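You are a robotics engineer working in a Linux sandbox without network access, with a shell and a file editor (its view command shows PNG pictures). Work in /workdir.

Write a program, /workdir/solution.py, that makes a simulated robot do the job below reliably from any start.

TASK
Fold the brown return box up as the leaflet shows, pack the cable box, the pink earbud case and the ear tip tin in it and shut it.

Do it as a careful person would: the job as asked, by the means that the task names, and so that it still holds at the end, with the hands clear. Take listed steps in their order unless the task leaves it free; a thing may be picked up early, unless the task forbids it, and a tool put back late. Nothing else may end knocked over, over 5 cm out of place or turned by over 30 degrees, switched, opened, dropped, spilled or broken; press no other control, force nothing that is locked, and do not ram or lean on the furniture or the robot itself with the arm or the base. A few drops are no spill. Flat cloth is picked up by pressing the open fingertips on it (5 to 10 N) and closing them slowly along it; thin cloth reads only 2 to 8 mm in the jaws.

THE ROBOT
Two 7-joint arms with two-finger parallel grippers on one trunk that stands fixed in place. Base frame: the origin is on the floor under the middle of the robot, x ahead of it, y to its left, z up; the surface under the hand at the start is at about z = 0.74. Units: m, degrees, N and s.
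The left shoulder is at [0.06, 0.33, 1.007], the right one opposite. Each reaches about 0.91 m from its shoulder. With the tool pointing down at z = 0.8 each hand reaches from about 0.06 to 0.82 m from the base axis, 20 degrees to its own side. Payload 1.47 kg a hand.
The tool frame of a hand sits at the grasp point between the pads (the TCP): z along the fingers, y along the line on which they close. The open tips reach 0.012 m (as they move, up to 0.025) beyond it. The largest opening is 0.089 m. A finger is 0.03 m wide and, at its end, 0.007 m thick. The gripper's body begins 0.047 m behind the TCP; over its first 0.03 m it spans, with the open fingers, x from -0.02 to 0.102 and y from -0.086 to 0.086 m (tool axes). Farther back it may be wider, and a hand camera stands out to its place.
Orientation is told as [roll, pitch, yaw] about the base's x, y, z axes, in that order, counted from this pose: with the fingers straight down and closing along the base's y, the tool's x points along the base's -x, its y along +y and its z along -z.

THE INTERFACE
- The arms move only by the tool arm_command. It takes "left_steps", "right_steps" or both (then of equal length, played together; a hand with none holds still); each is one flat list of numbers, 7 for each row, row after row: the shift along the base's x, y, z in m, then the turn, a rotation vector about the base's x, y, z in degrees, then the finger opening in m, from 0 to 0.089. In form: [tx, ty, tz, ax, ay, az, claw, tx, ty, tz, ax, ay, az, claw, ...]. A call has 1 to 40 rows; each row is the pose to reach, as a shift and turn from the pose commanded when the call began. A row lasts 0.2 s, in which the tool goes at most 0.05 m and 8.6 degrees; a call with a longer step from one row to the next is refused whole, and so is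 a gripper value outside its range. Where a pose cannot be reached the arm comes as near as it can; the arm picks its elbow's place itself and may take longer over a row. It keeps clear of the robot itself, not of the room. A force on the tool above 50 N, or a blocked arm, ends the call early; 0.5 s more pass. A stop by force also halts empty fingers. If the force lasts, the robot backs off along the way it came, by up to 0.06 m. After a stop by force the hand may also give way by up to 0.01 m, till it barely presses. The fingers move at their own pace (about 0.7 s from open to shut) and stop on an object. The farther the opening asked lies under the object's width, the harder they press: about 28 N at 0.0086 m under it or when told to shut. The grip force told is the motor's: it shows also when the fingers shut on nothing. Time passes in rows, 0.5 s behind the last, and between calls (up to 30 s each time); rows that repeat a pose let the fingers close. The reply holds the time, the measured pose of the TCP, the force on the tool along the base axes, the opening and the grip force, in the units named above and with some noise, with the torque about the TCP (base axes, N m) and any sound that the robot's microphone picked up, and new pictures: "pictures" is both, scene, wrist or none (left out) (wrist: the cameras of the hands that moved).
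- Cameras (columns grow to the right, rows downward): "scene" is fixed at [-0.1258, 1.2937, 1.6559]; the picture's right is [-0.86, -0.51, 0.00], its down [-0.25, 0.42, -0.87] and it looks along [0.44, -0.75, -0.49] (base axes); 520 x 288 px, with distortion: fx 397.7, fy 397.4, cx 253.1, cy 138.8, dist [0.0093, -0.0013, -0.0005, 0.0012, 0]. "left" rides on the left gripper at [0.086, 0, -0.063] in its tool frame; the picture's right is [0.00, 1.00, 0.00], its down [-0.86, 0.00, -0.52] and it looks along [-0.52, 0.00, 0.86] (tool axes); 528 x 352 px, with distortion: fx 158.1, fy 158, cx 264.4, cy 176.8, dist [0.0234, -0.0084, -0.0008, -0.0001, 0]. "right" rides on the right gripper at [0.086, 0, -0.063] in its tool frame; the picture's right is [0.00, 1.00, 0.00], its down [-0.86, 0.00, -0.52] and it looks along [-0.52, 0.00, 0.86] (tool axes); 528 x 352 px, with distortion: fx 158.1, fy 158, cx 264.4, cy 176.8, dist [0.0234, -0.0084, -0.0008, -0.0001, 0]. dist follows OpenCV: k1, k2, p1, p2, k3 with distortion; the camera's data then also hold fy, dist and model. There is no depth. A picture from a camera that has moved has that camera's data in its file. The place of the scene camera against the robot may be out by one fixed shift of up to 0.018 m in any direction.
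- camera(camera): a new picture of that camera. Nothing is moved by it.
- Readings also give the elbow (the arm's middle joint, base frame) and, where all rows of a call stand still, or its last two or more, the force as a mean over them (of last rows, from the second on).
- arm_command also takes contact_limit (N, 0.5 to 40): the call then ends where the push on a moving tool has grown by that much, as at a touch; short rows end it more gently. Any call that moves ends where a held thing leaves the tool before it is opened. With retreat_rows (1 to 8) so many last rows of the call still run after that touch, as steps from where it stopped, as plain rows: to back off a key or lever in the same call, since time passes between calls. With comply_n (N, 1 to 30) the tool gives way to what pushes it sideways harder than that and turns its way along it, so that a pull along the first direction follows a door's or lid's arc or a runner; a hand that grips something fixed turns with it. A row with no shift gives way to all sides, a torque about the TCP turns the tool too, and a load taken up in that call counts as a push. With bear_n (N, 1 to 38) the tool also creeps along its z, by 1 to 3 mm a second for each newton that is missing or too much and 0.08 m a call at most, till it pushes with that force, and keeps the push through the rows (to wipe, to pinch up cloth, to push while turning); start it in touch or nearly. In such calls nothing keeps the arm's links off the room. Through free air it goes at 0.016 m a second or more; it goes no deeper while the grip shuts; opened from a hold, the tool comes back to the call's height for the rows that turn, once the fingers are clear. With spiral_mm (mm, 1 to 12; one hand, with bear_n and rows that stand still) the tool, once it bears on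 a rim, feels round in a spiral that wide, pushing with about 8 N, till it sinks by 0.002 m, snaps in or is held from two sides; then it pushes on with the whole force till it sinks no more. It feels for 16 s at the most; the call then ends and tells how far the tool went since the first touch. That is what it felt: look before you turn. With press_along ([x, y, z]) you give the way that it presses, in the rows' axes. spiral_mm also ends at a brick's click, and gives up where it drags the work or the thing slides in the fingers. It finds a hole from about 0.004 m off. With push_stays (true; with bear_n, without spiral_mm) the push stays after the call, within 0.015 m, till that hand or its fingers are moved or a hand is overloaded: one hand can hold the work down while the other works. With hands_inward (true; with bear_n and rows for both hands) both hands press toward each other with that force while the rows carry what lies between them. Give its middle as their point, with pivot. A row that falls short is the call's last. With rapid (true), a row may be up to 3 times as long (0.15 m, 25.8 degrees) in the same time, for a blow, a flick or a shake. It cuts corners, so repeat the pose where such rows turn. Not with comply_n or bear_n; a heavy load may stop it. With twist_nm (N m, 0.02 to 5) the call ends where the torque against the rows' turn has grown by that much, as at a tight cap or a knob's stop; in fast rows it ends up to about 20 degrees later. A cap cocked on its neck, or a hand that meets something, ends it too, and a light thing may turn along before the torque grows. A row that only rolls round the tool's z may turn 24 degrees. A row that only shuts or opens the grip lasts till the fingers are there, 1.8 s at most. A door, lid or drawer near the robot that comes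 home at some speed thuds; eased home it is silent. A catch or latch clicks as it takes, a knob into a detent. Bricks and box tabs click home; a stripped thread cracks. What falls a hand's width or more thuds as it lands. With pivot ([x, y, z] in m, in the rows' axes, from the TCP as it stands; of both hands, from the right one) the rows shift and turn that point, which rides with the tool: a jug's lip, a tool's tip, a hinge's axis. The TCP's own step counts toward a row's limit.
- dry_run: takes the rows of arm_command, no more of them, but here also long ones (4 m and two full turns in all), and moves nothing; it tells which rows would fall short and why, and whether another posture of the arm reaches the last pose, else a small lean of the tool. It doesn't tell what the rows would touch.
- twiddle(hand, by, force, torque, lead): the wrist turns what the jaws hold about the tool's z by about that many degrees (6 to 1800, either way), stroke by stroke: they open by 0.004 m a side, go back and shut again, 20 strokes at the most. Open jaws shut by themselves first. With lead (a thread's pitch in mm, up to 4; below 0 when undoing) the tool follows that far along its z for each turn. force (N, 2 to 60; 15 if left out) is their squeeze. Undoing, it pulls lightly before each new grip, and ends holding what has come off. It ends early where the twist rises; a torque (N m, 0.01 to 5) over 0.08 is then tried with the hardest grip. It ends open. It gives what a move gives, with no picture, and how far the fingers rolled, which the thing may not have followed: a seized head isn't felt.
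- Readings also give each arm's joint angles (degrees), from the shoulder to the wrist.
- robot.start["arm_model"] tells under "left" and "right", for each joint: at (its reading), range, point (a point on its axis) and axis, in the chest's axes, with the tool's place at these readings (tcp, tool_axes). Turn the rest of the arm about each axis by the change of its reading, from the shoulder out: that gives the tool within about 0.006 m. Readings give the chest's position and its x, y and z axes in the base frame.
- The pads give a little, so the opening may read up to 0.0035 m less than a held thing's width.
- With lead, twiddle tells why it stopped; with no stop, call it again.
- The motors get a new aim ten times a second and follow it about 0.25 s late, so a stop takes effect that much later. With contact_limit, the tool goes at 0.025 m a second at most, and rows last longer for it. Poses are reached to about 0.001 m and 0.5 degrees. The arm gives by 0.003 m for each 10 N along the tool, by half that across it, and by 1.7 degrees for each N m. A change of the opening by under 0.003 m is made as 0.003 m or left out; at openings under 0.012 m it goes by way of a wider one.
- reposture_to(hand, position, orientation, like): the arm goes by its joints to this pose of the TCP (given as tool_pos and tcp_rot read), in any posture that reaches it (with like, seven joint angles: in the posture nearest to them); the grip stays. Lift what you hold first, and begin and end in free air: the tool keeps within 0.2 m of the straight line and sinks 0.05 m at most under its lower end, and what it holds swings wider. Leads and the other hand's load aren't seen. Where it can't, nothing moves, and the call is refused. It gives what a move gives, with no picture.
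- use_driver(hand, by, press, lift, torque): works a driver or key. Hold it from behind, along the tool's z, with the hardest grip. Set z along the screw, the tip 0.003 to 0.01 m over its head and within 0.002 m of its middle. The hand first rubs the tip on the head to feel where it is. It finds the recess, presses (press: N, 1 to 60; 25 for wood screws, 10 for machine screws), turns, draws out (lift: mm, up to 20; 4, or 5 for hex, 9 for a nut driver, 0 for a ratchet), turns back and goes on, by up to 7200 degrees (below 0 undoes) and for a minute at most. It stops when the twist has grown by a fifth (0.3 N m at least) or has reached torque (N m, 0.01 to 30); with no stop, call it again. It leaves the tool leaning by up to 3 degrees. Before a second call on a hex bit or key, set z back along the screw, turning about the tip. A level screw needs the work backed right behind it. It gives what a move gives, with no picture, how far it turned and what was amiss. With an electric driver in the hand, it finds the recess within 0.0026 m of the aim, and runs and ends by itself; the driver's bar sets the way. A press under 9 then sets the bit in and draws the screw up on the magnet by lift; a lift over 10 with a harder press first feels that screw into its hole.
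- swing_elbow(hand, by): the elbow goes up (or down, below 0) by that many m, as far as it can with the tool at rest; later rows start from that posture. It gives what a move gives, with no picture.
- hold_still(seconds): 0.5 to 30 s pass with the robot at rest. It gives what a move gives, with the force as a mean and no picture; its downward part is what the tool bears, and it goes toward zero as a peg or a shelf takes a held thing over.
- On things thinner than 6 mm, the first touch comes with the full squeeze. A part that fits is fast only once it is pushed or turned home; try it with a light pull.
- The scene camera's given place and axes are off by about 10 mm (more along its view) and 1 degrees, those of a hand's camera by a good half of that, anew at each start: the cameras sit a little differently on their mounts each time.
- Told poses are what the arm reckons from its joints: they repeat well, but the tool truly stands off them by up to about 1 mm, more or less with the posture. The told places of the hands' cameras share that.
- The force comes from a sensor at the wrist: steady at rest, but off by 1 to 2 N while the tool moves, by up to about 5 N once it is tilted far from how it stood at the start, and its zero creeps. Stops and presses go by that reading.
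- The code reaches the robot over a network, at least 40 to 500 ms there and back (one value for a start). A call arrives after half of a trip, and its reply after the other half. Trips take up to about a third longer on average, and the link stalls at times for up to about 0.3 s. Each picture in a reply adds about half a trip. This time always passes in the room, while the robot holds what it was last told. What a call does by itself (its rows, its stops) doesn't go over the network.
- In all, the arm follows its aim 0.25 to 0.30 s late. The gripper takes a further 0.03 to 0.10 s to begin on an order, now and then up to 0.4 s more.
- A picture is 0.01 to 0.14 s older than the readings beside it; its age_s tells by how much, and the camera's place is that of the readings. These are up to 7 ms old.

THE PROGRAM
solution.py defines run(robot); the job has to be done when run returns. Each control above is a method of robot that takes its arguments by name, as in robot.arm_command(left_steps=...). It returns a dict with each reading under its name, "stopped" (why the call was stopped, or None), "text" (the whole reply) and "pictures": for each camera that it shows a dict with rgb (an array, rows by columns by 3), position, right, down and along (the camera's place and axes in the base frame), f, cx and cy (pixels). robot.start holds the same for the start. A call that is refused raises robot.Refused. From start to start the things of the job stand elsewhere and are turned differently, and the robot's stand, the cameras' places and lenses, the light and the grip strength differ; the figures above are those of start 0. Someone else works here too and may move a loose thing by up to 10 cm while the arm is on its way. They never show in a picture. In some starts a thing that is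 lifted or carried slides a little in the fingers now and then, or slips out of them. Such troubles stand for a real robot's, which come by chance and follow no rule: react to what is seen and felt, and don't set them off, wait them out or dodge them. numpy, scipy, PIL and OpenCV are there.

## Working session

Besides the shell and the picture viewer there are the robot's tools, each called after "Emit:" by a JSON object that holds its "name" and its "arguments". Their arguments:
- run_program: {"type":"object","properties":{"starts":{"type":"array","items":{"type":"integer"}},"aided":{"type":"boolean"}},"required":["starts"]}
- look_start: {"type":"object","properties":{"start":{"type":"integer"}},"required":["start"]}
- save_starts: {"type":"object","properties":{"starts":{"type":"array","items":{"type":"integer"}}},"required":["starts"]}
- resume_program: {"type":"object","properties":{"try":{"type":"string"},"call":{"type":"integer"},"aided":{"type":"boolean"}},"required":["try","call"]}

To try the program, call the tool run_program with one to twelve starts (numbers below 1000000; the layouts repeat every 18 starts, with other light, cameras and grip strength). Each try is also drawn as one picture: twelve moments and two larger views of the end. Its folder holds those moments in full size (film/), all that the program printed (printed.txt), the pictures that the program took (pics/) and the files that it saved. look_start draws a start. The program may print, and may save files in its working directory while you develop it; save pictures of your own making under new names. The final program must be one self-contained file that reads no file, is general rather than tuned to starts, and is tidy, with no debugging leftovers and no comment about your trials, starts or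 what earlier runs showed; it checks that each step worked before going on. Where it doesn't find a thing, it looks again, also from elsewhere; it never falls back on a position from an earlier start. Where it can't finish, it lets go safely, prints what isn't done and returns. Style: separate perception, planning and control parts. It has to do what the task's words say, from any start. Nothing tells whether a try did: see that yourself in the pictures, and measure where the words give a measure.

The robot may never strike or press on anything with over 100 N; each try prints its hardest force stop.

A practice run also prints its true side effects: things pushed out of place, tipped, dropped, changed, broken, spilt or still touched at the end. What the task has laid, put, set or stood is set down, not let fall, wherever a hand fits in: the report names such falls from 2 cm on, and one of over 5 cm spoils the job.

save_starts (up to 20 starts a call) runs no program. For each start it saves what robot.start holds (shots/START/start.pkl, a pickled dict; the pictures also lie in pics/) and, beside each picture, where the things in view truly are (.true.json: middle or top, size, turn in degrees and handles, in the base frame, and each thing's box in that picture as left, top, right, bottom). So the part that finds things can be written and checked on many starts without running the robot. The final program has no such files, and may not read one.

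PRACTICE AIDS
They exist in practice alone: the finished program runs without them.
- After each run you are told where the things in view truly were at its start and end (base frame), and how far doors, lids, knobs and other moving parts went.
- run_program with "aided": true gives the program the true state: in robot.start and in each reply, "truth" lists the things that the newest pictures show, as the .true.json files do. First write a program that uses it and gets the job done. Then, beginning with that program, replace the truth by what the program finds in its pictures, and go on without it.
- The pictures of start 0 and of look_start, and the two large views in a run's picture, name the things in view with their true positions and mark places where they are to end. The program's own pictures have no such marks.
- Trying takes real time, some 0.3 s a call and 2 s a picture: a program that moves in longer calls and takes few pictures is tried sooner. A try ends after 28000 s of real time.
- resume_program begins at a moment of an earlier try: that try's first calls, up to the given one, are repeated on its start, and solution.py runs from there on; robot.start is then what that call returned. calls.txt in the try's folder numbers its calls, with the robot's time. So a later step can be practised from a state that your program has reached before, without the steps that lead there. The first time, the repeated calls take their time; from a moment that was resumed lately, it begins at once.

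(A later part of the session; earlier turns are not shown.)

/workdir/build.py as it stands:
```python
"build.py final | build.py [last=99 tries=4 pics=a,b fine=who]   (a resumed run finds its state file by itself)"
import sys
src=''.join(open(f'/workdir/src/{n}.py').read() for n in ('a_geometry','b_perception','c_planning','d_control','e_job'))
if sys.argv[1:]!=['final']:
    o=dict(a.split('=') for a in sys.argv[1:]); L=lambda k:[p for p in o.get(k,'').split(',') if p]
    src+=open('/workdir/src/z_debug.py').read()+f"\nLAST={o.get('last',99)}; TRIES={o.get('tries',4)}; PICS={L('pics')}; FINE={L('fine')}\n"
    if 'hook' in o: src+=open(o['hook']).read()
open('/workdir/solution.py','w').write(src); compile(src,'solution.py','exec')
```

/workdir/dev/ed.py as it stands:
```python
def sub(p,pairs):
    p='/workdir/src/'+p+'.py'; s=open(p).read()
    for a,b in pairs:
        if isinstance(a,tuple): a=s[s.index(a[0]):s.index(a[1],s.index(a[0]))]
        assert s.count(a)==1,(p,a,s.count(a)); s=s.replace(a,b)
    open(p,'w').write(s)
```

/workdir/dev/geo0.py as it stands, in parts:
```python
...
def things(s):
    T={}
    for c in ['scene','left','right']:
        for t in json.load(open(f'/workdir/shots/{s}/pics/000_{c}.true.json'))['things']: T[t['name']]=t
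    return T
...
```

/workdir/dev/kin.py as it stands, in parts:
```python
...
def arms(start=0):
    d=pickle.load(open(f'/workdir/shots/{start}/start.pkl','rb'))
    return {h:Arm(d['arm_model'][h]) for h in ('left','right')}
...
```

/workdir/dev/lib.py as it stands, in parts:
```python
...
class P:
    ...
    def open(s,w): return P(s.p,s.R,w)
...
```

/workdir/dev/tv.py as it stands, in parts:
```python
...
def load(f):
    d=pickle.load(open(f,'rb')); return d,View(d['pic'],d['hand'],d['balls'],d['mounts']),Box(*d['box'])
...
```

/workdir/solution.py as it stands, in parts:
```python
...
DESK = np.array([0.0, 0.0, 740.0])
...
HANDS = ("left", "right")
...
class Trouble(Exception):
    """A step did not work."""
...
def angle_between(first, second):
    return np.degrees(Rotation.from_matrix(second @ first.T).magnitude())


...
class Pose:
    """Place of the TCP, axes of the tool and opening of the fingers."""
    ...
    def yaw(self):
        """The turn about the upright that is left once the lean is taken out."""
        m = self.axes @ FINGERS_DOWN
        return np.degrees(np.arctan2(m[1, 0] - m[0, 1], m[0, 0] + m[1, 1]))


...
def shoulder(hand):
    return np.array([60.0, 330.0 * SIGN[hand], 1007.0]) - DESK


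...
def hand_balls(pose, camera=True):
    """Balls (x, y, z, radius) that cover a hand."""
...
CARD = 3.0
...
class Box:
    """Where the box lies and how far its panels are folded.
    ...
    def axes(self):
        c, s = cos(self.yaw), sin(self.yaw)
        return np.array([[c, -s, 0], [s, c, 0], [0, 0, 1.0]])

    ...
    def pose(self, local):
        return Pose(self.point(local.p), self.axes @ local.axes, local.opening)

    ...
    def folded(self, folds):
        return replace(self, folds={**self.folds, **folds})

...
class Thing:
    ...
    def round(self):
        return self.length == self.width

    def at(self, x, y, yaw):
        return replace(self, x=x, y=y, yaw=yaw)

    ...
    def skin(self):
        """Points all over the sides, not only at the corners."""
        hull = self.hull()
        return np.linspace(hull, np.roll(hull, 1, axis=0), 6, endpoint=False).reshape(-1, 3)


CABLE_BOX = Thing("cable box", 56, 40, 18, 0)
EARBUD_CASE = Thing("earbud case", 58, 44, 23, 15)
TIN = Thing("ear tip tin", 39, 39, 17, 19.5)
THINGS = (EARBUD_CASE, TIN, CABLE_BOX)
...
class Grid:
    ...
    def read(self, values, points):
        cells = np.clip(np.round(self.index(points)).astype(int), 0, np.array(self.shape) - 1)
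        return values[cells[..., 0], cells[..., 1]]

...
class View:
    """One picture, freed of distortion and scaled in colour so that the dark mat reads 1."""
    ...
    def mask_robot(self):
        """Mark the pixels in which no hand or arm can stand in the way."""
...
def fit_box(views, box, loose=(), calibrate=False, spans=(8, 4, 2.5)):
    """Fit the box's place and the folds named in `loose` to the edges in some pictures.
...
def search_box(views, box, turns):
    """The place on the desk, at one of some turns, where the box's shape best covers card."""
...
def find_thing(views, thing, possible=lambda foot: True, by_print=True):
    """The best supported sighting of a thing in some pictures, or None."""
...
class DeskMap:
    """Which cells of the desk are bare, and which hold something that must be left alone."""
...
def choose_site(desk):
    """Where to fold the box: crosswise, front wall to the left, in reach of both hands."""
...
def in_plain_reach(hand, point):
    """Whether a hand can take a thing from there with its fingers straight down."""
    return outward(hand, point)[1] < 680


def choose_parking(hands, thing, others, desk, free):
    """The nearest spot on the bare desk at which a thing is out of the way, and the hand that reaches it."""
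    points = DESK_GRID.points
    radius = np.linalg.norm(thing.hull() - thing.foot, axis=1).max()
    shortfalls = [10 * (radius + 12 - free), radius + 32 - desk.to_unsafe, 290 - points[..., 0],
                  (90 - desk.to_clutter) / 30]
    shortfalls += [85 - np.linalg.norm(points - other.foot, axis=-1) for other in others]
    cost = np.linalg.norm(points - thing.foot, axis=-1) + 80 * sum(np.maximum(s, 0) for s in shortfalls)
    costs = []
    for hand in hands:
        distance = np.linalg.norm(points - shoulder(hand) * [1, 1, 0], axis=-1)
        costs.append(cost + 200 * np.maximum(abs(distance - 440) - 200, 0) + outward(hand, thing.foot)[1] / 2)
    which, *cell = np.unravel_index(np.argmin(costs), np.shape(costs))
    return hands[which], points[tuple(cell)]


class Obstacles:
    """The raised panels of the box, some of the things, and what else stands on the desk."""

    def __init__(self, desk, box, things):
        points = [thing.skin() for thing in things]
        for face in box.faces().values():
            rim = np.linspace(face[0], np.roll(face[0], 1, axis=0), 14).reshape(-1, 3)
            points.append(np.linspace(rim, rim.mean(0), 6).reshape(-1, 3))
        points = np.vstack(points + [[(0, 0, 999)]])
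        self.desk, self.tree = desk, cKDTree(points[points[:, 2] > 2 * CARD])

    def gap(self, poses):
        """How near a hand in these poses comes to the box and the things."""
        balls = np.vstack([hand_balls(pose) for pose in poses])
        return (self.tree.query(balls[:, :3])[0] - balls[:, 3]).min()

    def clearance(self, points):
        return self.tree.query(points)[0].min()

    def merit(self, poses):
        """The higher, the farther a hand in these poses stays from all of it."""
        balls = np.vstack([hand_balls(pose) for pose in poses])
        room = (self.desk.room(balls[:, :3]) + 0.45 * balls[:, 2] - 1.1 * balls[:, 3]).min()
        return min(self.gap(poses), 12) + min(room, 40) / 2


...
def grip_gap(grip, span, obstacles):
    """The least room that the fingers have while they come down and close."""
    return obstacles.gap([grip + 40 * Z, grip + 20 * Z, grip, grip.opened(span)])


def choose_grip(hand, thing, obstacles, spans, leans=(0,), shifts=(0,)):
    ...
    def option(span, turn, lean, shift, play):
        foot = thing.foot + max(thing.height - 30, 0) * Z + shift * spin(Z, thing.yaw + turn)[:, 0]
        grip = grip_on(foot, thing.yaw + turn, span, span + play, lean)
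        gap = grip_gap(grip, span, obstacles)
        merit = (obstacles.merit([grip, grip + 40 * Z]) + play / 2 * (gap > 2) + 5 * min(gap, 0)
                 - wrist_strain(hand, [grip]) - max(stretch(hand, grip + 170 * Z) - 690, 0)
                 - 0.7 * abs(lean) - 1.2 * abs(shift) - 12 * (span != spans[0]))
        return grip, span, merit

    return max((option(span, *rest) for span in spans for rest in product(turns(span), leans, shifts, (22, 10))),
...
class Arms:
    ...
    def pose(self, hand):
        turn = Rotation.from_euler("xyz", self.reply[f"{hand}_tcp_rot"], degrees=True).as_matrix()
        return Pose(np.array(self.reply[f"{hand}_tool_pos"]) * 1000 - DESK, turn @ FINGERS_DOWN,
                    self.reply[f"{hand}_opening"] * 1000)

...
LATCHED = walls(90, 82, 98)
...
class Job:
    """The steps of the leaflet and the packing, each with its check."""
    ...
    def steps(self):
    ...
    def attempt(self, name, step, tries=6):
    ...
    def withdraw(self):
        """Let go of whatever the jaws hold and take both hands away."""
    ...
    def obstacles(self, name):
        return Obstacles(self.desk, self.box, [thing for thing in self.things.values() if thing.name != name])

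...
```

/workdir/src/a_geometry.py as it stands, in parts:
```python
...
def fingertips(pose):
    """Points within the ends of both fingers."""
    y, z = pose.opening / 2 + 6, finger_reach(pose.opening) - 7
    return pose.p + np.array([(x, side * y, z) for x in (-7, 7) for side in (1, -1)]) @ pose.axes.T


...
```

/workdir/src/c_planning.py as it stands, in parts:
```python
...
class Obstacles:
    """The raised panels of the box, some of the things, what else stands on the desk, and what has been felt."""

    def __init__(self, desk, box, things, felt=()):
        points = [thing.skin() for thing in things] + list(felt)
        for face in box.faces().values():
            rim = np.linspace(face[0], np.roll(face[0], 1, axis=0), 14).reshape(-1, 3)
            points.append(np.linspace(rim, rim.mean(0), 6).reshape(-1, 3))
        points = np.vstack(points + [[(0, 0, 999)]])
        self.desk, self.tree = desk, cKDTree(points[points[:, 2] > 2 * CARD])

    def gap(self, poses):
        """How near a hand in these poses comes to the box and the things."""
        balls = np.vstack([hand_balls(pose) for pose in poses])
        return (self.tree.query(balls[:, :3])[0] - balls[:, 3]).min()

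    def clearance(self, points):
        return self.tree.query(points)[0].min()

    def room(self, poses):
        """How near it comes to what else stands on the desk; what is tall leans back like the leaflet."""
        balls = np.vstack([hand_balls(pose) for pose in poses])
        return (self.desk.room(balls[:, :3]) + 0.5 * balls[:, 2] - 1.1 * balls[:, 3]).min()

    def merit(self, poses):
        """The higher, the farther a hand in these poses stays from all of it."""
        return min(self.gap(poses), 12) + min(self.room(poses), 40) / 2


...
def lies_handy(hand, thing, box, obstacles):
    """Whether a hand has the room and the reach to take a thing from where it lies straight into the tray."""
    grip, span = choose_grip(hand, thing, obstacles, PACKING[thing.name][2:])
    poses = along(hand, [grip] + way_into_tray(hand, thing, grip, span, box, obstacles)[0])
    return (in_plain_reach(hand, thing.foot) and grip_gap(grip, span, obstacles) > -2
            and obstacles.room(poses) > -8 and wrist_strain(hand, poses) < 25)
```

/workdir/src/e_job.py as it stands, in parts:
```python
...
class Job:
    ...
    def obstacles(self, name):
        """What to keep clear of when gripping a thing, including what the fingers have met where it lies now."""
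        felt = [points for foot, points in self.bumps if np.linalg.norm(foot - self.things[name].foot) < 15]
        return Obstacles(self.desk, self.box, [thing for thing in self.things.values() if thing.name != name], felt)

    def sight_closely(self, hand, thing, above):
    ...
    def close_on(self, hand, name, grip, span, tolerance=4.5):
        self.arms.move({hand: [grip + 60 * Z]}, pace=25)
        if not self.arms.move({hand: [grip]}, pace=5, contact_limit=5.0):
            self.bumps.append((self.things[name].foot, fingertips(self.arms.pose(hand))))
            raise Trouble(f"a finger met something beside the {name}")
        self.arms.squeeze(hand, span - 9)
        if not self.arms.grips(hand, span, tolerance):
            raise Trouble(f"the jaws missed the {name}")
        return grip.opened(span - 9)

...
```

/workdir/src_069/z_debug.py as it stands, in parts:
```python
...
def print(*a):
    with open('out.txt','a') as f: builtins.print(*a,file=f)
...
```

```bash
cd /workdir && cat > dev/wrap_47015.py <<'EOF'

def run(robot):
    import json,glob,os
    R='/workdir/runs/070_start47015'; job=Job(robot); M=job.arms.mounts
    def view(name):
        p=json.load(open(f'{R}/pics/{name}.json')); p['rgb']=cv2.imread(f'{R}/pics/{name}.png')[...,::-1]
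        A=np.array([p[a] for a in ('right','down','along')]).T; C=np.array([[0,1,0],[-0.857,0,-0.515],[-0.515,0,0.857]]).T; Q=Rotation.from_matrix(A@C.T).as_matrix()
        return View(p,name.split('_')[1],hand_balls(Pose(np.array(p['position'])*1000-DESK-Q@np.array([86,0,-63.]),Q,89),camera=False),M)
    vs=[view(n) for n in sorted(os.path.basename(f)[:-4] for f in glob.glob(R+'/pics/*.png') if 'scene' not in f)[:6]]
    b,q=fit_box(vs,search_box(vs,Box(500,0,0),np.arange(0,360,5)),calibrate=True,spans=(10,6,3,2.5))
    for v in vs: v.mask_robot()
    job.desk=DeskMap(vs,b,[find_thing(vs,t) for t in THINGS]); job.site=choose_site(job.desk); job.crosswise=True
    job.box=Box(504,-8,-90).folded({'left side':90,'right side':90,**{f'{s} {e} ear':90 for s in HANDS for e in('front','back')},**LATCHED,'back wall':38,'left wing':90,'right wing':90,'flap':55})
    job.things={t.name:t for t in (CABLE_BOX.at(705,-304,8),EARBUD_CASE.at(316,-329,86),TIN.at(440,-336,0))}
    if BLIND: Obstacles.room=lambda s,p:40
    c0=Job.close_on
    def close_on(s,hand,name,grip,span,**k): print('grip',hand,name,grip.p.round(),round(grip.yaw()),'lean',round(np.degrees(np.arccos(min(1,-grip.axes[2,2])))),span,grip.opening); return c0(s,hand,name,grip,span,**k)
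    Job.close_on=close_on
    for name,step in job.steps()[13:]:
        if not job.attempt(name,step): print('FAILED',name); break
    job.withdraw()
EOF
python3 build.py final && (cat dev/wrap_47015.py; echo "BLIND=False") >> solution.py
```

```text
(no output)
```

Emit:
{"name": "resume_program", "arguments": {"try": "070_start47015", "call": 295}}

```text
start 47015: the program ran to its end; ended at 903 s after 93 calls; force stops 0; side effects: none; picture: runs/071_start47015/film.png
truly, at the start (base frame, m): brown return box middle [0.382, -0.115, 0.741], turned -89.0 degrees; cable box middle [0.632, -0.36, 0.749], turned 6.0 degrees; brown return box inside top [0.384, -0.115, 0.743], turned -89.0 degrees; pink earbud case middle [0.373, 0.125, 0.751], turned 87.0 degrees; ear tip tin middle [0.505, -0.321, 0.748], turned 172.0 degrees; brown return box left back ear middle [0.465, 0.004, 0.741], turned to 0.0 degrees (shut 90.0, open 0.0); brown return box left side middle [0.379, 0.002, 0.741], turned to 0.0 degrees (shut 90.0, open 0.0); brown return box left lid wing middle [0.55, -0.005, 0.741], turned to 0.0 degrees (shut 90.0, open 0.0); brown return box back wall middle [0.469, -0.113, 0.741], turned to -0.0 degrees (shut 90.0, open 0.0); brown return box lid middle [0.55, -0.111, 0.741], turned to -0.0 degrees (shut 90.0, open 0.0); brown return box left front ear middle [0.292, -0.001, 0.741], turned to -0.0 degrees (shut 90.0, open 0.0); brown return box lid flap middle [0.627, -0.109, 0.741], turned to -0.0 degrees (shut 90.0, open 0.0); brown return box front wall middle [0.295, -0.117, 0.741], turned to -0.0 degrees (shut 90.0, open 0.0); brown return box wall top middle [0.267, -0.118, 0.741], turned to -0.0 degrees (shut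 90.0, open 0.0); brown return box right back ear middle [0.471, -0.229, 0.741], turned to 0.0 degrees (shut 90.0, open 0.0); brown return box right lid wing middle [0.556, -0.216, 0.741], turned to 0.0 degrees (shut 90.0, open 0.0)
truly, at the end (base frame, m): brown return box inside top [0.504, -0.01, 0.743], turned 179.0 degrees; green narrow plug middle [0.479, 0.258, 0.744], turned -90.0 degrees; green wide plug middle [0.48, 0.31, 0.744], turned -90.0 degrees; green lead middle [0.37, 0.284, 0.742]; blue narrow plug middle [0.479, 0.376, 0.744], turned -90.0 degrees; blue lead middle [0.37, 0.402, 0.742]; blue wide plug middle [0.48, 0.428, 0.744], turned -90.0 degrees; repaired phone middle [0.651, 0.252, 0.783], turned -90.0 degrees; repaired phone middle [0.651, 0.336, 0.783], turned -90.0 degrees; brown return box wall top middle [0.505, 0.05, 0.792], turned to 86.6 degrees (shut 90.0, open 0.0); brown return box front wall middle [0.505, 0.053, 0.767], turned to 89.4 degrees (shut 90.0, open 0.0); brown return box back wall middle [0.503, -0.071, 0.767], turned to 87.5 degrees (shut 90.0, open 0.0); brown return box inner wall middle [0.504, 0.046, 0.767], turned to 92.6 degrees (shut 90.0, open 0.0); brown return box lid flap middle [0.504, 0.042, 0.77], turned to 87.0 degrees (shut 90.0, open 0.0); brown return box lid middle [0.504, -0.016, 0.791], turned to 92.7 degrees (shut 90.0, open 0.0); brown return box right side middle [0.413, -0.007, 0.767], turned to 91.4 degrees (shut 90.0, open 0.0)
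truly, parts that move: brown return box left back ear turns from 90 (shut) to 0 (open) degrees: 0 at the start, -72.5 to 159.4 on the way, 89.5 at the end; brown return box left side turns from 90 (shut) to 0 (open) degrees: 0 at the start, 0 to 159 on the way, 91.3 at the end; brown return box left lid wing turns from 90 (shut) to 0 (open) degrees: 0 at the start, 0 to 163.4 on the way, 94.8 at the end; brown return box back wall turns from 90 (shut) to 0 (open) degrees: -0 at the start, -1.3 to 90.5 on the way, 87.5 at the end; brown return box lid turns from 90 (shut) to 0 (open) degrees: -0 at the start, -0.4 to 92.7 on the way, 92.7 at the end; brown return box left front ear turns from 90 (shut) to 0 (open) degrees: -0 at the start, -72.6 to 157.3 on the way, 89.6 at the end; brown return box lid flap turns from 90 (shut) to 0 (open) degrees: -0 at the start, -0 to 108.8 on the way, 87 at the end; brown return box front wall turns from 90 (shut) to 0 (open) degrees: -0 at the start, -0.1 to 90.6 on the way, 89.4 at the end
grip right cable box [ 703. -302.   30.] -178 lean 25 40 62
grip right cable box [ 654. -337.   27.] -89 lean 0 56 78
grip right earbud case [ 321. -328.   29.] -93 lean 0 44 66
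grip right ear tip tin [ 443. -333.   29.] 180 lean 0 39 61
```

```bash
cd /workdir && python3 build.py final && (cat dev/wrap_47015.py | sed 's/job.steps()\[13:\]/job.steps()[13:14]/'; echo "BLIND=True") >> solution.py
```

```text
(no output)
```

Emit:
{"name": "resume_program", "arguments": {"try": "070_start47015", "call": 295}}

```text
start 47015: the program ran to its end; ended at 906 s after 107 calls; force stops 0; side effects: none; picture: runs/072_start47015/film.png
truly, at the start (base frame, m): brown return box middle [0.382, -0.115, 0.741], turned -89.0 degrees; cable box middle [0.632, -0.36, 0.749], turned 6.0 degrees; brown return box inside top [0.384, -0.115, 0.743], turned -89.0 degrees; pink earbud case middle [0.373, 0.125, 0.751], turned 87.0 degrees; ear tip tin middle [0.505, -0.321, 0.748], turned 172.0 degrees; brown return box left back ear middle [0.465, 0.004, 0.741], turned to 0.0 degrees (shut 90.0, open 0.0); brown return box left side middle [0.379, 0.002, 0.741], turned to 0.0 degrees (shut 90.0, open 0.0); brown return box left lid wing middle [0.55, -0.005, 0.741], turned to 0.0 degrees (shut 90.0, open 0.0); brown return box back wall middle [0.469, -0.113, 0.741], turned to -0.0 degrees (shut 90.0, open 0.0); brown return box lid middle [0.55, -0.111, 0.741], turned to -0.0 degrees (shut 90.0, open 0.0); brown return box left front ear middle [0.292, -0.001, 0.741], turned to -0.0 degrees (shut 90.0, open 0.0); brown return box lid flap middle [0.627, -0.109, 0.741], turned to -0.0 degrees (shut 90.0, open 0.0); brown return box front wall middle [0.295, -0.117, 0.741], turned to -0.0 degrees (shut 90.0, open 0.0); brown return box wall top middle [0.267, -0.118, 0.741], turned to -0.0 degrees (shut 90.0, open 0.0);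 brown return box right back ear middle [0.471, -0.229, 0.741], turned to 0.0 degrees (shut 90.0, open 0.0); brown return box right lid wing middle [0.556, -0.216, 0.741], turned to 0.0 degrees (shut 90.0, open 0.0)
truly, at the end (base frame, m): brown return box middle [0.504, -0.008, 0.741], turned 180.0 degrees; cable box middle [0.707, -0.3, 0.749], turned 7.0 degrees; brown return box inside top [0.504, -0.009, 0.743], turned 180.0 degrees; pink earbud case middle [0.32, -0.328, 0.751], turned 87.0 degrees; ear tip tin middle [0.444, -0.333, 0.748], turned 172.0 degrees; brown return box lid flap middle [0.503, -0.195, 0.862], turned to 60.0 degrees (shut 90.0, open 0.0); brown return box right lid wing middle [0.418, -0.144, 0.823], turned to 95.4 degrees (shut 90.0, open 0.0); green wide plug middle [0.48, 0.31, 0.744], turned -90.0 degrees; green narrow plug middle [0.479, 0.258, 0.744], turned -90.0 degrees; green lead middle [0.37, 0.284, 0.742]; brown return box lid middle [0.503, -0.153, 0.807], turned to -0.4 degrees (shut 90.0, open 0.0); blue narrow plug middle [0.479, 0.376, 0.744], turned -90.0 degrees; blue lead middle [0.37, 0.402, 0.742]; blue wide plug middle [0.48, 0.428, 0.744], turned -90.0 degrees; brown return box left lid wing middle [0.588, -0.145, 0.823], turned to 95.2 degrees (shut 90.0, open 0.0); repaired phone middle [0.651, 0.252, 0.783], turned -90.0 degrees
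truly, parts that move: brown return box left back ear turns from 90 (shut) to 0 (open) degrees: 0 at the start, 0 to 90.4 on the way, 90.4 at the end; brown return box left side turns from 90 (shut) to 0 (open) degrees: 0 at the start, 0 to 91.3 on the way, 91.3 at the end; brown return box left lid wing turns from 90 (shut) to 0 (open) degrees: 0 at the start, 0 to 95.2 on the way, 95.2 at the end; brown return box back wall turns from 90 (shut) to 0 (open) degrees: -0 at the start, -0 to 38.1 on the way, 38.1 at the end; brown return box lid turns from 90 (shut) to 0 (open) degrees: -0 at the start, -0.4 to -0 on the way, -0.4 at the end; brown return box left front ear turns from 90 (shut) to 0 (open) degrees: -0 at the start, -0 to -0 on the way, -0 at the end; brown return box lid flap turns from 90 (shut) to 0 (open) degrees: -0 at the start, -0 to 60 on the way, 60 at the end; brown return box front wall turns from 90 (shut) to 0 (open) degrees: -0 at the start, -0 to 89.4 on the way, 89.4 at the end
grip right cable box [ 708. -301.   27.] 98 lean 0 56 78
pack the cable box: a finger met something beside the cable box
grip right cable box [ 708. -301.   29.] -173 lean 0 40 62
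pack the cable box: a finger met something beside the cable box
grip right cable box [ 708. -301.   29.] -172 lean 0 40 50
pack the cable box: a finger met something beside the cable box
grip right cable box [ 707. -301.   29.] -172 lean 0 40 50
pack the cable box: a finger met something beside the cable box
grip right cable box [ 707. -301.   29.] -173 lean 0 40 50
pack the cable box: a finger met something beside the cable box
grip right cable box [ 707. -301.   29.] -173 lean 0 40 50
pack the cable box: a finger met something beside the cable box
FAILED pack the cable box
```

```bash
cd /workdir && python3 - <<'EOF'
exec(open('/workdir/dev/ed.py').read())
sub('c_planning',[('''    """The raised panels of the box, some of the things, what else stands on the desk, and what has been felt."""

    def __init__(self, desk, box, things, felt=()):
        points = [thing.skin() for thing in things] + list(felt)
''','''    """The raised panels of the box, some of the things, and what else stands on the desk.

    `bumps` are poses in which the hand has met something unseen."""

    def __init__(self, desk, box, things, bumps=()):
        points = [thing.skin() for thing in things] + [fingertips(pose) for pose in bumps]
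'''),
('''        self.desk, self.tree = desk, cKDTree(points[points[:, 2] > 2 * CARD])
''','''        self.desk, self.bumps, self.tree = desk, bumps, cKDTree(points[points[:, 2] > 2 * CARD])
'''),
('''                 - 0.7 * abs(lean) - 1.2 * abs(shift) - 12 * (span != spans[0]))
''','''                 - 0.7 * abs(lean) - 1.2 * abs(shift) - 12 * (span != spans[0])
                 - 60 * sum(angle_between(grip.axes, pose.axes) < 15 for pose in obstacles.bumps))
'''),
('''    return (in_plain_reach(hand, thing.foot) and grip_gap(grip, span, obstacles) > -2
''','''    return (in_plain_reach(hand, thing.foot) and not obstacles.bumps and grip_gap(grip, span, obstacles) > -2
''')])
sub('e_job',[('''        """What to keep clear of when gripping a thing, including what the fingers have met where it lies now."""
        felt = [points for foot, points in self.bumps if np.linalg.norm(foot - self.things[name].foot) < 15]
        return Obstacles(self.desk, self.box, [thing for thing in self.things.values() if thing.name != name], felt)
''','''        """What to keep clear of when gripping a thing, including what the hand has met where it lies now."""
        bumps = [pose for foot, pose in self.bumps if np.linalg.norm(foot - self.things[name].foot) < 15]
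        return Obstacles(self.desk, self.box, [thing for thing in self.things.values() if thing.name != name], bumps)
'''),
('''fingertips(self.arms.pose(hand))))
            raise Trouble(f"a finger met something beside the {name}")''','''self.arms.pose(hand)))
            raise Trouble(f"the hand met something on its way to the {name}")''')])
EOF
python3 build.py final && awk 'length>120' solution.py; (cat dev/wrap_47015.py | sed 's/job.steps()\[13:\]/job.steps()[13:14]/'; echo "BLIND=True") >> solution.py
```

```text
        distances = [np.linalg.norm((spots - shoulder(hand))[..., :2], axis=-1) for spots in (points, points + to_wrist)]
```

Emit:
{"name": "resume_program", "arguments": {"try": "070_start47015", "call": 295}}

```text
start 47015: the program ran to its end; ended at 854 s after 71 calls; force stops 0; side effects: none; picture: runs/073_start47015/film.png
truly, at the start (base frame, m): brown return box middle [0.382, -0.115, 0.741], turned -89.0 degrees; cable box middle [0.632, -0.36, 0.749], turned 6.0 degrees; brown return box inside top [0.384, -0.115, 0.743], turned -89.0 degrees; pink earbud case middle [0.373, 0.125, 0.751], turned 87.0 degrees; ear tip tin middle [0.505, -0.321, 0.748], turned 172.0 degrees; brown return box left back ear middle [0.465, 0.004, 0.741], turned to 0.0 degrees (shut 90.0, open 0.0); brown return box left side middle [0.379, 0.002, 0.741], turned to 0.0 degrees (shut 90.0, open 0.0); brown return box left lid wing middle [0.55, -0.005, 0.741], turned to 0.0 degrees (shut 90.0, open 0.0); brown return box back wall middle [0.469, -0.113, 0.741], turned to -0.0 degrees (shut 90.0, open 0.0); brown return box lid middle [0.55, -0.111, 0.741], turned to -0.0 degrees (shut 90.0, open 0.0); brown return box left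 front ear middle [0.292, -0.001, 0.741], turned to -0.0 degrees (shut 90.0, open 0.0); brown return box lid flap middle [0.627, -0.109, 0.741], turned to -0.0 degrees (shut 90.0, open 0.0); brown return box front wall middle [0.295, -0.117, 0.741], turned to -0.0 degrees (shut 90.0, open 0.0); brown return box wall top middle [0.267, -0.118, 0.741], turned to -0.0 degrees (shut 90.0, open 0.0); brown return box right back ear middle [0.471, -0.229, 0.741], turned to 0.0 degrees (shut 90.0, open 0.0); brown return box right lid wing middle [0.556, -0.216, 0.741], turned to 0.0 degrees (shut 90.0, open 0.0)
truly, at the end (base frame, m): brown return box middle [0.504, -0.008, 0.741], turned 180.0 degrees; cable box middle [0.556, -0.012, 0.752], turned 90.0 degrees; brown return box inside top [0.504, -0.009, 0.743], turned 180.0 degrees; pink earbud case middle [0.32, -0.328, 0.751], turned 87.0 degrees; ear tip tin middle [0.444, -0.333, 0.748], turned 172.0 degrees; brown return box lid flap middle [0.503, -0.195, 0.862], turned to 60.0 degrees (shut 90.0, open 0.0); brown return box right lid wing middle [0.418, -0.144, 0.823], turned to 95.4 degrees (shut 90.0, open 0.0); green wide plug middle [0.48, 0.31, 0.744], turned -90.0 degrees; green narrow plug middle [0.479, 0.258, 0.744], turned -90.0 degrees; green lead middle [0.37, 0.284, 0.742]; brown return box lid middle [0.503, -0.153, 0.807], turned to -0.4 degrees (shut 90.0, open 0.0); blue narrow plug middle [0.479, 0.376, 0.744], turned -90.0 degrees; blue lead middle [0.37, 0.402, 0.742]; blue wide plug middle [0.48, 0.428, 0.744], turned -90.0 degrees; brown return box left lid wing middle [0.588, -0.145, 0.823], turned to 95.2 degrees (shut 90.0, open 0.0); repaired phone middle [0.651, 0.252, 0.783],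 turned -90.0 degrees
truly, parts that move: brown return box left back ear turns from 90 (shut) to 0 (open) degrees: 0 at the start, 0 to 90.4 on the way, 90.4 at the end; brown return box left side turns from 90 (shut) to 0 (open) degrees: 0 at the start, 0 to 91.3 on the way, 91.3 at the end; brown return box left lid wing turns from 90 (shut) to 0 (open) degrees: 0 at the start, 0 to 95.2 on the way, 95.2 at the end; brown return box back wall turns from 90 (shut) to 0 (open) degrees: -0 at the start, -0 to 38.1 on the way, 38.1 at the end; brown return box lid turns from 90 (shut) to 0 (open) degrees: -0 at the start, -0.4 to -0 on the way, -0.4 at the end; brown return box left front ear turns from 90 (shut) to 0 (open) degrees: -0 at the start, -0 to -0 on the way, -0 at the end; brown return box lid flap turns from 90 (shut) to 0 (open) degrees: -0 at the start, -0 to 60 on the way, 60 at the end; brown return box front wall turns from 90 (shut) to 0 (open) degrees: -0 at the start, -0 to 89.4 on the way, 89.4 at the end
grip right cable box [ 708. -301.   27.] 97 lean 0 56 78
pack the cable box: the hand met something on its way to the cable box
grip right cable box [ 707. -301.   29.] -173 lean 0 40 62
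pack the cable box: the hand met something on its way to the cable box
grip right cable box [ 701. -302.   30.] -179 lean 25 40 50
grip right cable box [ 654. -337.   27.] 92 lean 0 56 78
```

```bash
cd /workdir && python3 - <<'EOF'
exec(open('/workdir/dev/ed.py').read())
sub('c_planning',[('''        distances = [np.linalg.norm((spots - shoulder(hand))[..., :2], axis=-1) for spots in (points, points + to_wrist)]
        strain = np.maximum(abs(np.array(distances) - 440) - 200, 0).max(0)
''','''        distances = np.linalg.norm((np.stack([points, points + to_wrist]) - shoulder(hand))[..., :2], axis=-1)
        strain = np.maximum(abs(distances - 440) - 200, 0).max(0)
'''),
('''    """The nearest spot on the bare desk at which a thing is out of the way, and the hand that reaches it."""
''','''    """The nearest spot on the bare desk at which a thing is out of the way, and the hand that reaches it.

    It must be in reach both of an upright hand and of one that leans along `to_wrist`."""
''')])
EOF
python3 build.py final && awk 'length>120' solution.py; python3 -m pyflakes solution.py 2>&1 | head; diff <(cat src_069/{a_geometry,b_perception,c_planning,d_control,e_job}.py) solution.py | grep -c '^[<>]'
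(timeout 560 python3 dev/moved.py 3 v > /tmp/m.txt 2>&1 & timeout 560 python3 dev/flow.py > /tmp/f.txt 2>&1; wait); cat /tmp/m.txt; tail -20 /tmp/f.txt | cut -c1-200
```

```text
python3.13: No module named pyflakes
85
pack 47020 ear tip tin 329 -196 -154 gap [179. 182.] fast [179. 182.] reach 572.0 roll 173.0 []
pack 47021 ear tip tin 563 -424 16 gap [ 69. 157.] fast [ 69. 157.] reach 675.0 roll 176.0 ['ear tip tin']
{'plain-first': 12, 'first': 60, 'plain-pack': 36, 'pack': 108} {'plain-first parks': 20, 'first parks': 90, 'plain-pack parks': 0, 'pack parks': 7, 'pack roll': 2}
```

```bash
cd /workdir && python3 build.py final && cp -r src src_074 && md5sum solution.py && tail -12 solution.py
```

```text
3cba465f516764c4fc8f58f35f9a6aef  solution.py
        self.box = box


def run(robot):
    job = Job(robot)
    steps = job.steps()
    for index, (name, step) in enumerate(steps):
        if not job.attempt(name, step):
            print("Not done:", "; ".join(name for name, _ in steps[index:]))
            break
    if not job.attempt("take the hands away", job.withdraw, tries=1):
        print("Not done: take the hands away")
```

Emit:
{"name": "run_program", "arguments": {"starts": [47015,47022,47023,47024,47025,47026,47027,47028,47029,47030,47031,47032]}}

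```text
start 47015: the program ran to its end; ended at 849 s after 353 calls; force stops 0; side effects: none; picture: runs/074_start47015/film.png
truly, at the start (base frame, m): brown return box middle [0.382, -0.115, 0.741], turned -89.0 degrees; cable box middle [0.632, -0.36, 0.749], turned 6.0 degrees; brown return box inside top [0.384, -0.115, 0.743], turned -89.0 degrees; pink earbud case middle [0.373, 0.125, 0.751], turned 87.0 degrees; ear tip tin middle [0.505, -0.321, 0.748], turned 172.0 degrees; brown return box left back ear middle [0.465, 0.004, 0.741], turned to 0.0 degrees (shut 90.0, open 0.0); brown return box left side middle [0.379, 0.002, 0.741], turned to 0.0 degrees (shut 90.0, open 0.0); brown return box left lid wing middle [0.55, -0.005, 0.741], turned to 0.0 degrees (shut 90.0, open 0.0); brown return box back wall middle [0.469, -0.113, 0.741], turned to -0.0 degrees (shut 90.0, open 0.0); brown return box lid middle [0.55, -0.111, 0.741], turned to -0.0 degrees (shut 90.0, open 0.0); brown return box left front ear middle [0.292, -0.001, 0.741], turned to -0.0 degrees (shut 90.0, open 0.0); brown return box lid flap middle [0.627, -0.109, 0.741], turned to -0.0 degrees (shut 90.0, open 0.0); brown return box front wall middle [0.295, -0.117, 0.741], turned to -0.0 degrees (shut 90.0, open 0.0); brown return box wall top middle [0.267, -0.118, 0.741], turned to -0.0 degrees (shut 90.0, open 0.0); brown return box right back ear middle [0.471, -0.229, 0.741], turned to 0.0 degrees (shut 90.0, open 0.0); brown return box right lid wing middle [0.556, -0.216, 0.741], turned to 0.0 degrees (shut 90.0, open 0.0)
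truly, at the end (base frame, m): brown return box inside top [0.506, -0.011, 0.743], turned -180.0 degrees; green narrow plug middle [0.479, 0.258, 0.744], turned -90.0 degrees; green wide plug middle [0.48, 0.31, 0.744], turned -90.0 degrees; green lead middle [0.37, 0.284, 0.742]; blue narrow plug middle [0.479, 0.376, 0.744], turned -90.0 degrees; blue lead middle [0.37, 0.402, 0.742]; blue wide plug middle [0.48, 0.428, 0.744], turned -90.0 degrees; repaired phone middle [0.651, 0.252, 0.783], turned -90.0 degrees; repaired phone middle [0.651, 0.336, 0.783], turned -90.0 degrees; brown return box wall top middle [0.506, 0.049, 0.792], turned to 84.1 degrees (shut 90.0, open 0.0); brown return box front wall middle [0.506, 0.053, 0.767], turned to 89.5 degrees (shut 90.0, open 0.0); brown return box back wall middle [0.506, -0.072, 0.767], turned to 87.4 degrees (shut 90.0, open 0.0); brown return box inner wall middle [0.506, 0.046, 0.768], turned to 95.0 degrees (shut 90.0, open 0.0); brown return box lid flap middle [0.506, 0.041, 0.772], turned to 87.8 degrees (shut 90.0, open 0.0); brown return box lid middle [0.506, -0.016, 0.792], turned to 91.8 degrees (shut 90.0, open 0.0); brown return box right side middle [0.415, -0.009, 0.767], turned to 91.4 degrees (shut 90.0, open 0.0)
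truly, parts that move: brown return box left back ear turns from 90 (shut) to 0 (open) degrees: 0 at the start, -73.2 to 160.3 on the way, 89.5 at the end; brown return box left side turns from 90 (shut) to 0 (open) degrees: 0 at the start, 0 to 159.2 on the way, 91.3 at the end; brown return box left lid wing turns from 90 (shut) to 0 (open) degrees: 0 at the start, 0 to 162.9 on the way, 94.4 at the end; brown return box back wall turns from 90 (shut) to 0 (open) degrees: -0 at the start, -0.8 to 90.5 on the way, 87.4 at the end; brown return box lid turns from 90 (shut) to 0 (open) degrees: -0 at the start, -0.6 to 91.8 on the way, 91.8 at the end; brown return box left front ear turns from 90 (shut) to 0 (open) degrees: -0 at the start, -73.2 to 157.9 on the way, 89.6 at the end; brown return box lid flap turns from 90 (shut) to 0 (open) degrees: -0 at the start, -0 to 108.2 on the way, 87.8 at the end; brown return box front wall turns from 90 (shut) to 0 (open) degrees: -0 at the start, -0.1 to 90.5 on the way, 89.5 at the end

start 47022: the program ran to its end; ended at 799 s after 336 calls; force stops 0; side effects: none; picture: runs/074_start47022/film.png
truly, at the start (base frame, m): brown return box middle [0.467, -0.02, 0.741], turned -91.0 degrees; cable box middle [0.39, -0.194, 0.749], turned -149.0 degrees; brown return box inside top [0.468, -0.02, 0.743], turned -91.0 degrees; pink earbud case middle [0.346, 0.255, 0.751], turned -137.0 degrees; ear tip tin middle [0.297, -0.146, 0.748], turned 17.0 degrees; brown return box left side middle [0.468, 0.096, 0.741], turned to 0.0 degrees (shut 90.0, open 0.0); brown return box left front ear middle [0.381, 0.097, 0.741], turned to -0.0 degrees (shut 90.0, open 0.0); brown return box left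 back ear middle [0.555, 0.095, 0.741], turned to 0.0 degrees (shut 90.0, open 0.0); brown return box right side middle [0.465, -0.137, 0.741], turned to 0.0 degrees (shut 90.0, open 0.0); brown return box right front ear middle [0.378, -0.136, 0.741], turned to -0.0 degrees (shut 90.0, open 0.0); brown return box front wall middle [0.38, -0.019, 0.741], turned to -0.0 degrees (shut 90.0, open 0.0); brown return box wall top middle [0.352, -0.019, 0.741], turned to -0.0 degrees (shut 90.0, open 0.0); brown return box right back ear middle [0.551, -0.138, 0.741], turned to 0.0 degrees (shut 90.0, open 0.0); brown return box inner wall middle [0.324, -0.018, 0.741], turned to -0.0 degrees (shut 90.0, open 0.0); green narrow plug middle [0.479, 0.358, 0.744], turned -90.0 degrees; brown return box back wall middle [0.554, -0.021, 0.741], turned to -0.0 degrees (shut 90.0, open 0.0)
truly, at the end (base frame, m): brown return box inside top [0.502, 0.027, 0.743], turned -179.0 degrees; green narrow plug middle [0.479, 0.358, 0.744], turned -90.0 degrees; green lead middle [0.369, 0.384, 0.742]; green wide plug middle [0.48, 0.41, 0.744], turned -90.0 degrees; blue narrow plug middle [0.479, 0.476, 0.744], turned -90.0 degrees; repaired phone middle [0.651, 0.352, 0.783], turned -90.0 degrees; blue lead middle [0.37, 0.502, 0.742]; brown return box wall top middle [0.502, 0.087, 0.792], turned to 83.6 degrees (shut 90.0, open 0.0); blue wide plug middle [0.48, 0.528, 0.744], turned -90.0 degrees; brown return box back wall middle [0.503, -0.034, 0.767], turned to 87.5 degrees (shut 90.0, open 0.0); repaired phone middle [0.651, 0.436, 0.783], turned -90.0 degrees; brown return box front wall middle [0.502, 0.09, 0.767], turned to 89.5 degrees (shut 90.0, open 0.0); brown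 return box inner wall middle [0.502, 0.083, 0.768], turned to 95.5 degrees (shut 90.0, open 0.0); brown return box lid flap middle [0.502, 0.078, 0.769], turned to 86.5 degrees (shut 90.0, open 0.0); brown return box lid middle [0.503, 0.021, 0.791], turned to 93.2 degrees (shut 90.0, open 0.0); brown return box right side middle [0.412, 0.027, 0.767], turned to 91.4 degrees (shut 90.0, open 0.0)
truly, parts that move: brown return box left side turns from 90 (shut) to 0 (open) degrees: 0 at the start, 0 to 158.7 on the way, 91.4 at the end; brown return box left front ear turns from 90 (shut) to 0 (open) degrees: -0 at the start, -71.7 to 156.7 on the way, 89.6 at the end; brown return box left back ear turns from 90 (shut) to 0 (open) degrees: 0 at the start, -71.7 to 158.3 on the way, 89.5 at the end; brown return box right side turns from 90 (shut) to 0 (open) degrees: 0 at the start, 0 to 158.9 on the way, 91.4 at the end; brown return box right front ear turns from 90 (shut) to 0 (open) degrees: -0 at the start, -72.2 to 158.1 on the way, 89.6 at the end; brown return box front wall turns from 90 (shut) to 0 (open) degrees: -0 at the start, -0.1 to 90.5 on the way, 89.5 at the end; brown return box wall top turns from 90 (shut) to 0 (open) degrees: -0 at the start, -0 to 98.5 on the way, 83.6 at the end; brown return box right back ear turns from 90 (shut) to 0 (open) degrees: 0 at the start, -72.2 to 162.2 on the way, 89.5 at the end

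start 47023: the program ran to its end; ended at 850 s after 351 calls; force stops 0; side effects: none; picture: runs/074_start47023/film.png
truly, at the start (base frame, m): brown return box middle [0.424, 0.017, 0.741], turned -72.0 degrees; cable box middle [0.414, -0.201, 0.749], turned -50.0 degrees; brown return box inside top [0.426, 0.017, 0.743], turned -72.0 degrees; pink earbud case middle [0.332, 0.221, 0.751], turned -81.0 degrees; ear tip tin middle [0.304, -0.174, 0.748], turned -15.0 degrees; brown return box left back ear middle [0.471, 0.154, 0.741], turned to 0.0 degrees (shut 90.0, open 0.0); brown return box left side middle [0.389, 0.128, 0.741], turned to 0.0 degrees (shut 90.0, open 0.0); brown return box back wall middle [0.507, 0.043, 0.741], turned to -0.0 degrees (shut 90.0, open 0.0); brown return box left lid wing middle [0.555, 0.169, 0.741], turned to 0.0 degrees (shut 90.0, open 0.0); brown return box left front ear middle [0.306, 0.101, 0.741], turned to -0.0 degrees (shut 90.0, open 0.0); brown return box lid middle [0.585, 0.068, 0.741], turned to -0.0 degrees (shut 90.0, open 0.0); brown return box front wall middle [0.342, -0.01, 0.741], turned to -0.0 degrees (shut 90.0, open 0.0); brown return box wall top middle [0.315, -0.018, 0.741], turned to -0.0 degrees (shut 90.0, open 0.0); brown return box right front ear middle [0.377, -0.121, 0.741], turned to -0.0 degrees (shut 90.0, open 0.0); brown return box lid flap middle [0.658, 0.092, 0.741], turned to 0.0 degrees (shut 90.0, open 0.0); brown return box inner wall middle [0.288, -0.027, 0.741], turned to -0.0 degrees (shut 90.0, open 0.0)
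truly, at the end (base frame, m): brown return box middle [0.503, 0.025, 0.741], turned -180.0 degrees; brown return box inside top [0.503, 0.023, 0.743], turned -180.0 degrees; green narrow plug middle [0.479, 0.408, 0.744], turned -90.0 degrees; green lead middle [0.369, 0.434, 0.742]; green wide plug middle [0.48, 0.46, 0.744], turned -90.0 degrees; brown return box wall top middle [0.502, 0.083, 0.792], turned to 84.8 degrees (shut 90.0, open 0.0); repaired phone middle [0.651, 0.402, 0.783], turned -90.0 degrees; blue narrow plug middle [0.479, 0.526, 0.744], turned -90.0 degrees; brown return box front wall middle [0.502, 0.087, 0.767], turned to 89.4 degrees (shut 90.0, open 0.0); brown return box back wall middle [0.503, -0.038, 0.767], turned to 87.5 degrees (shut 90.0, open 0.0); brown return box inner wall middle [0.502, 0.08, 0.768], turned to 94.4 degrees (shut 90.0, open 0.0); brown return box lid flap middle [0.502, 0.075, 0.771], turned to 87.4 degrees (shut 90.0, open 0.0); blue lead middle [0.37, 0.552, 0.742]; repaired phone middle [0.651, 0.486, 0.783], turned -90.0 degrees; brown return box lid middle [0.503, 0.018, 0.792], turned to 92.2 degrees (shut 90.0, open 0.0); brown return box right lid wing middle [0.417, 0.02, 0.774], turned to 94.7 degrees (shut 90.0, open 0.0)
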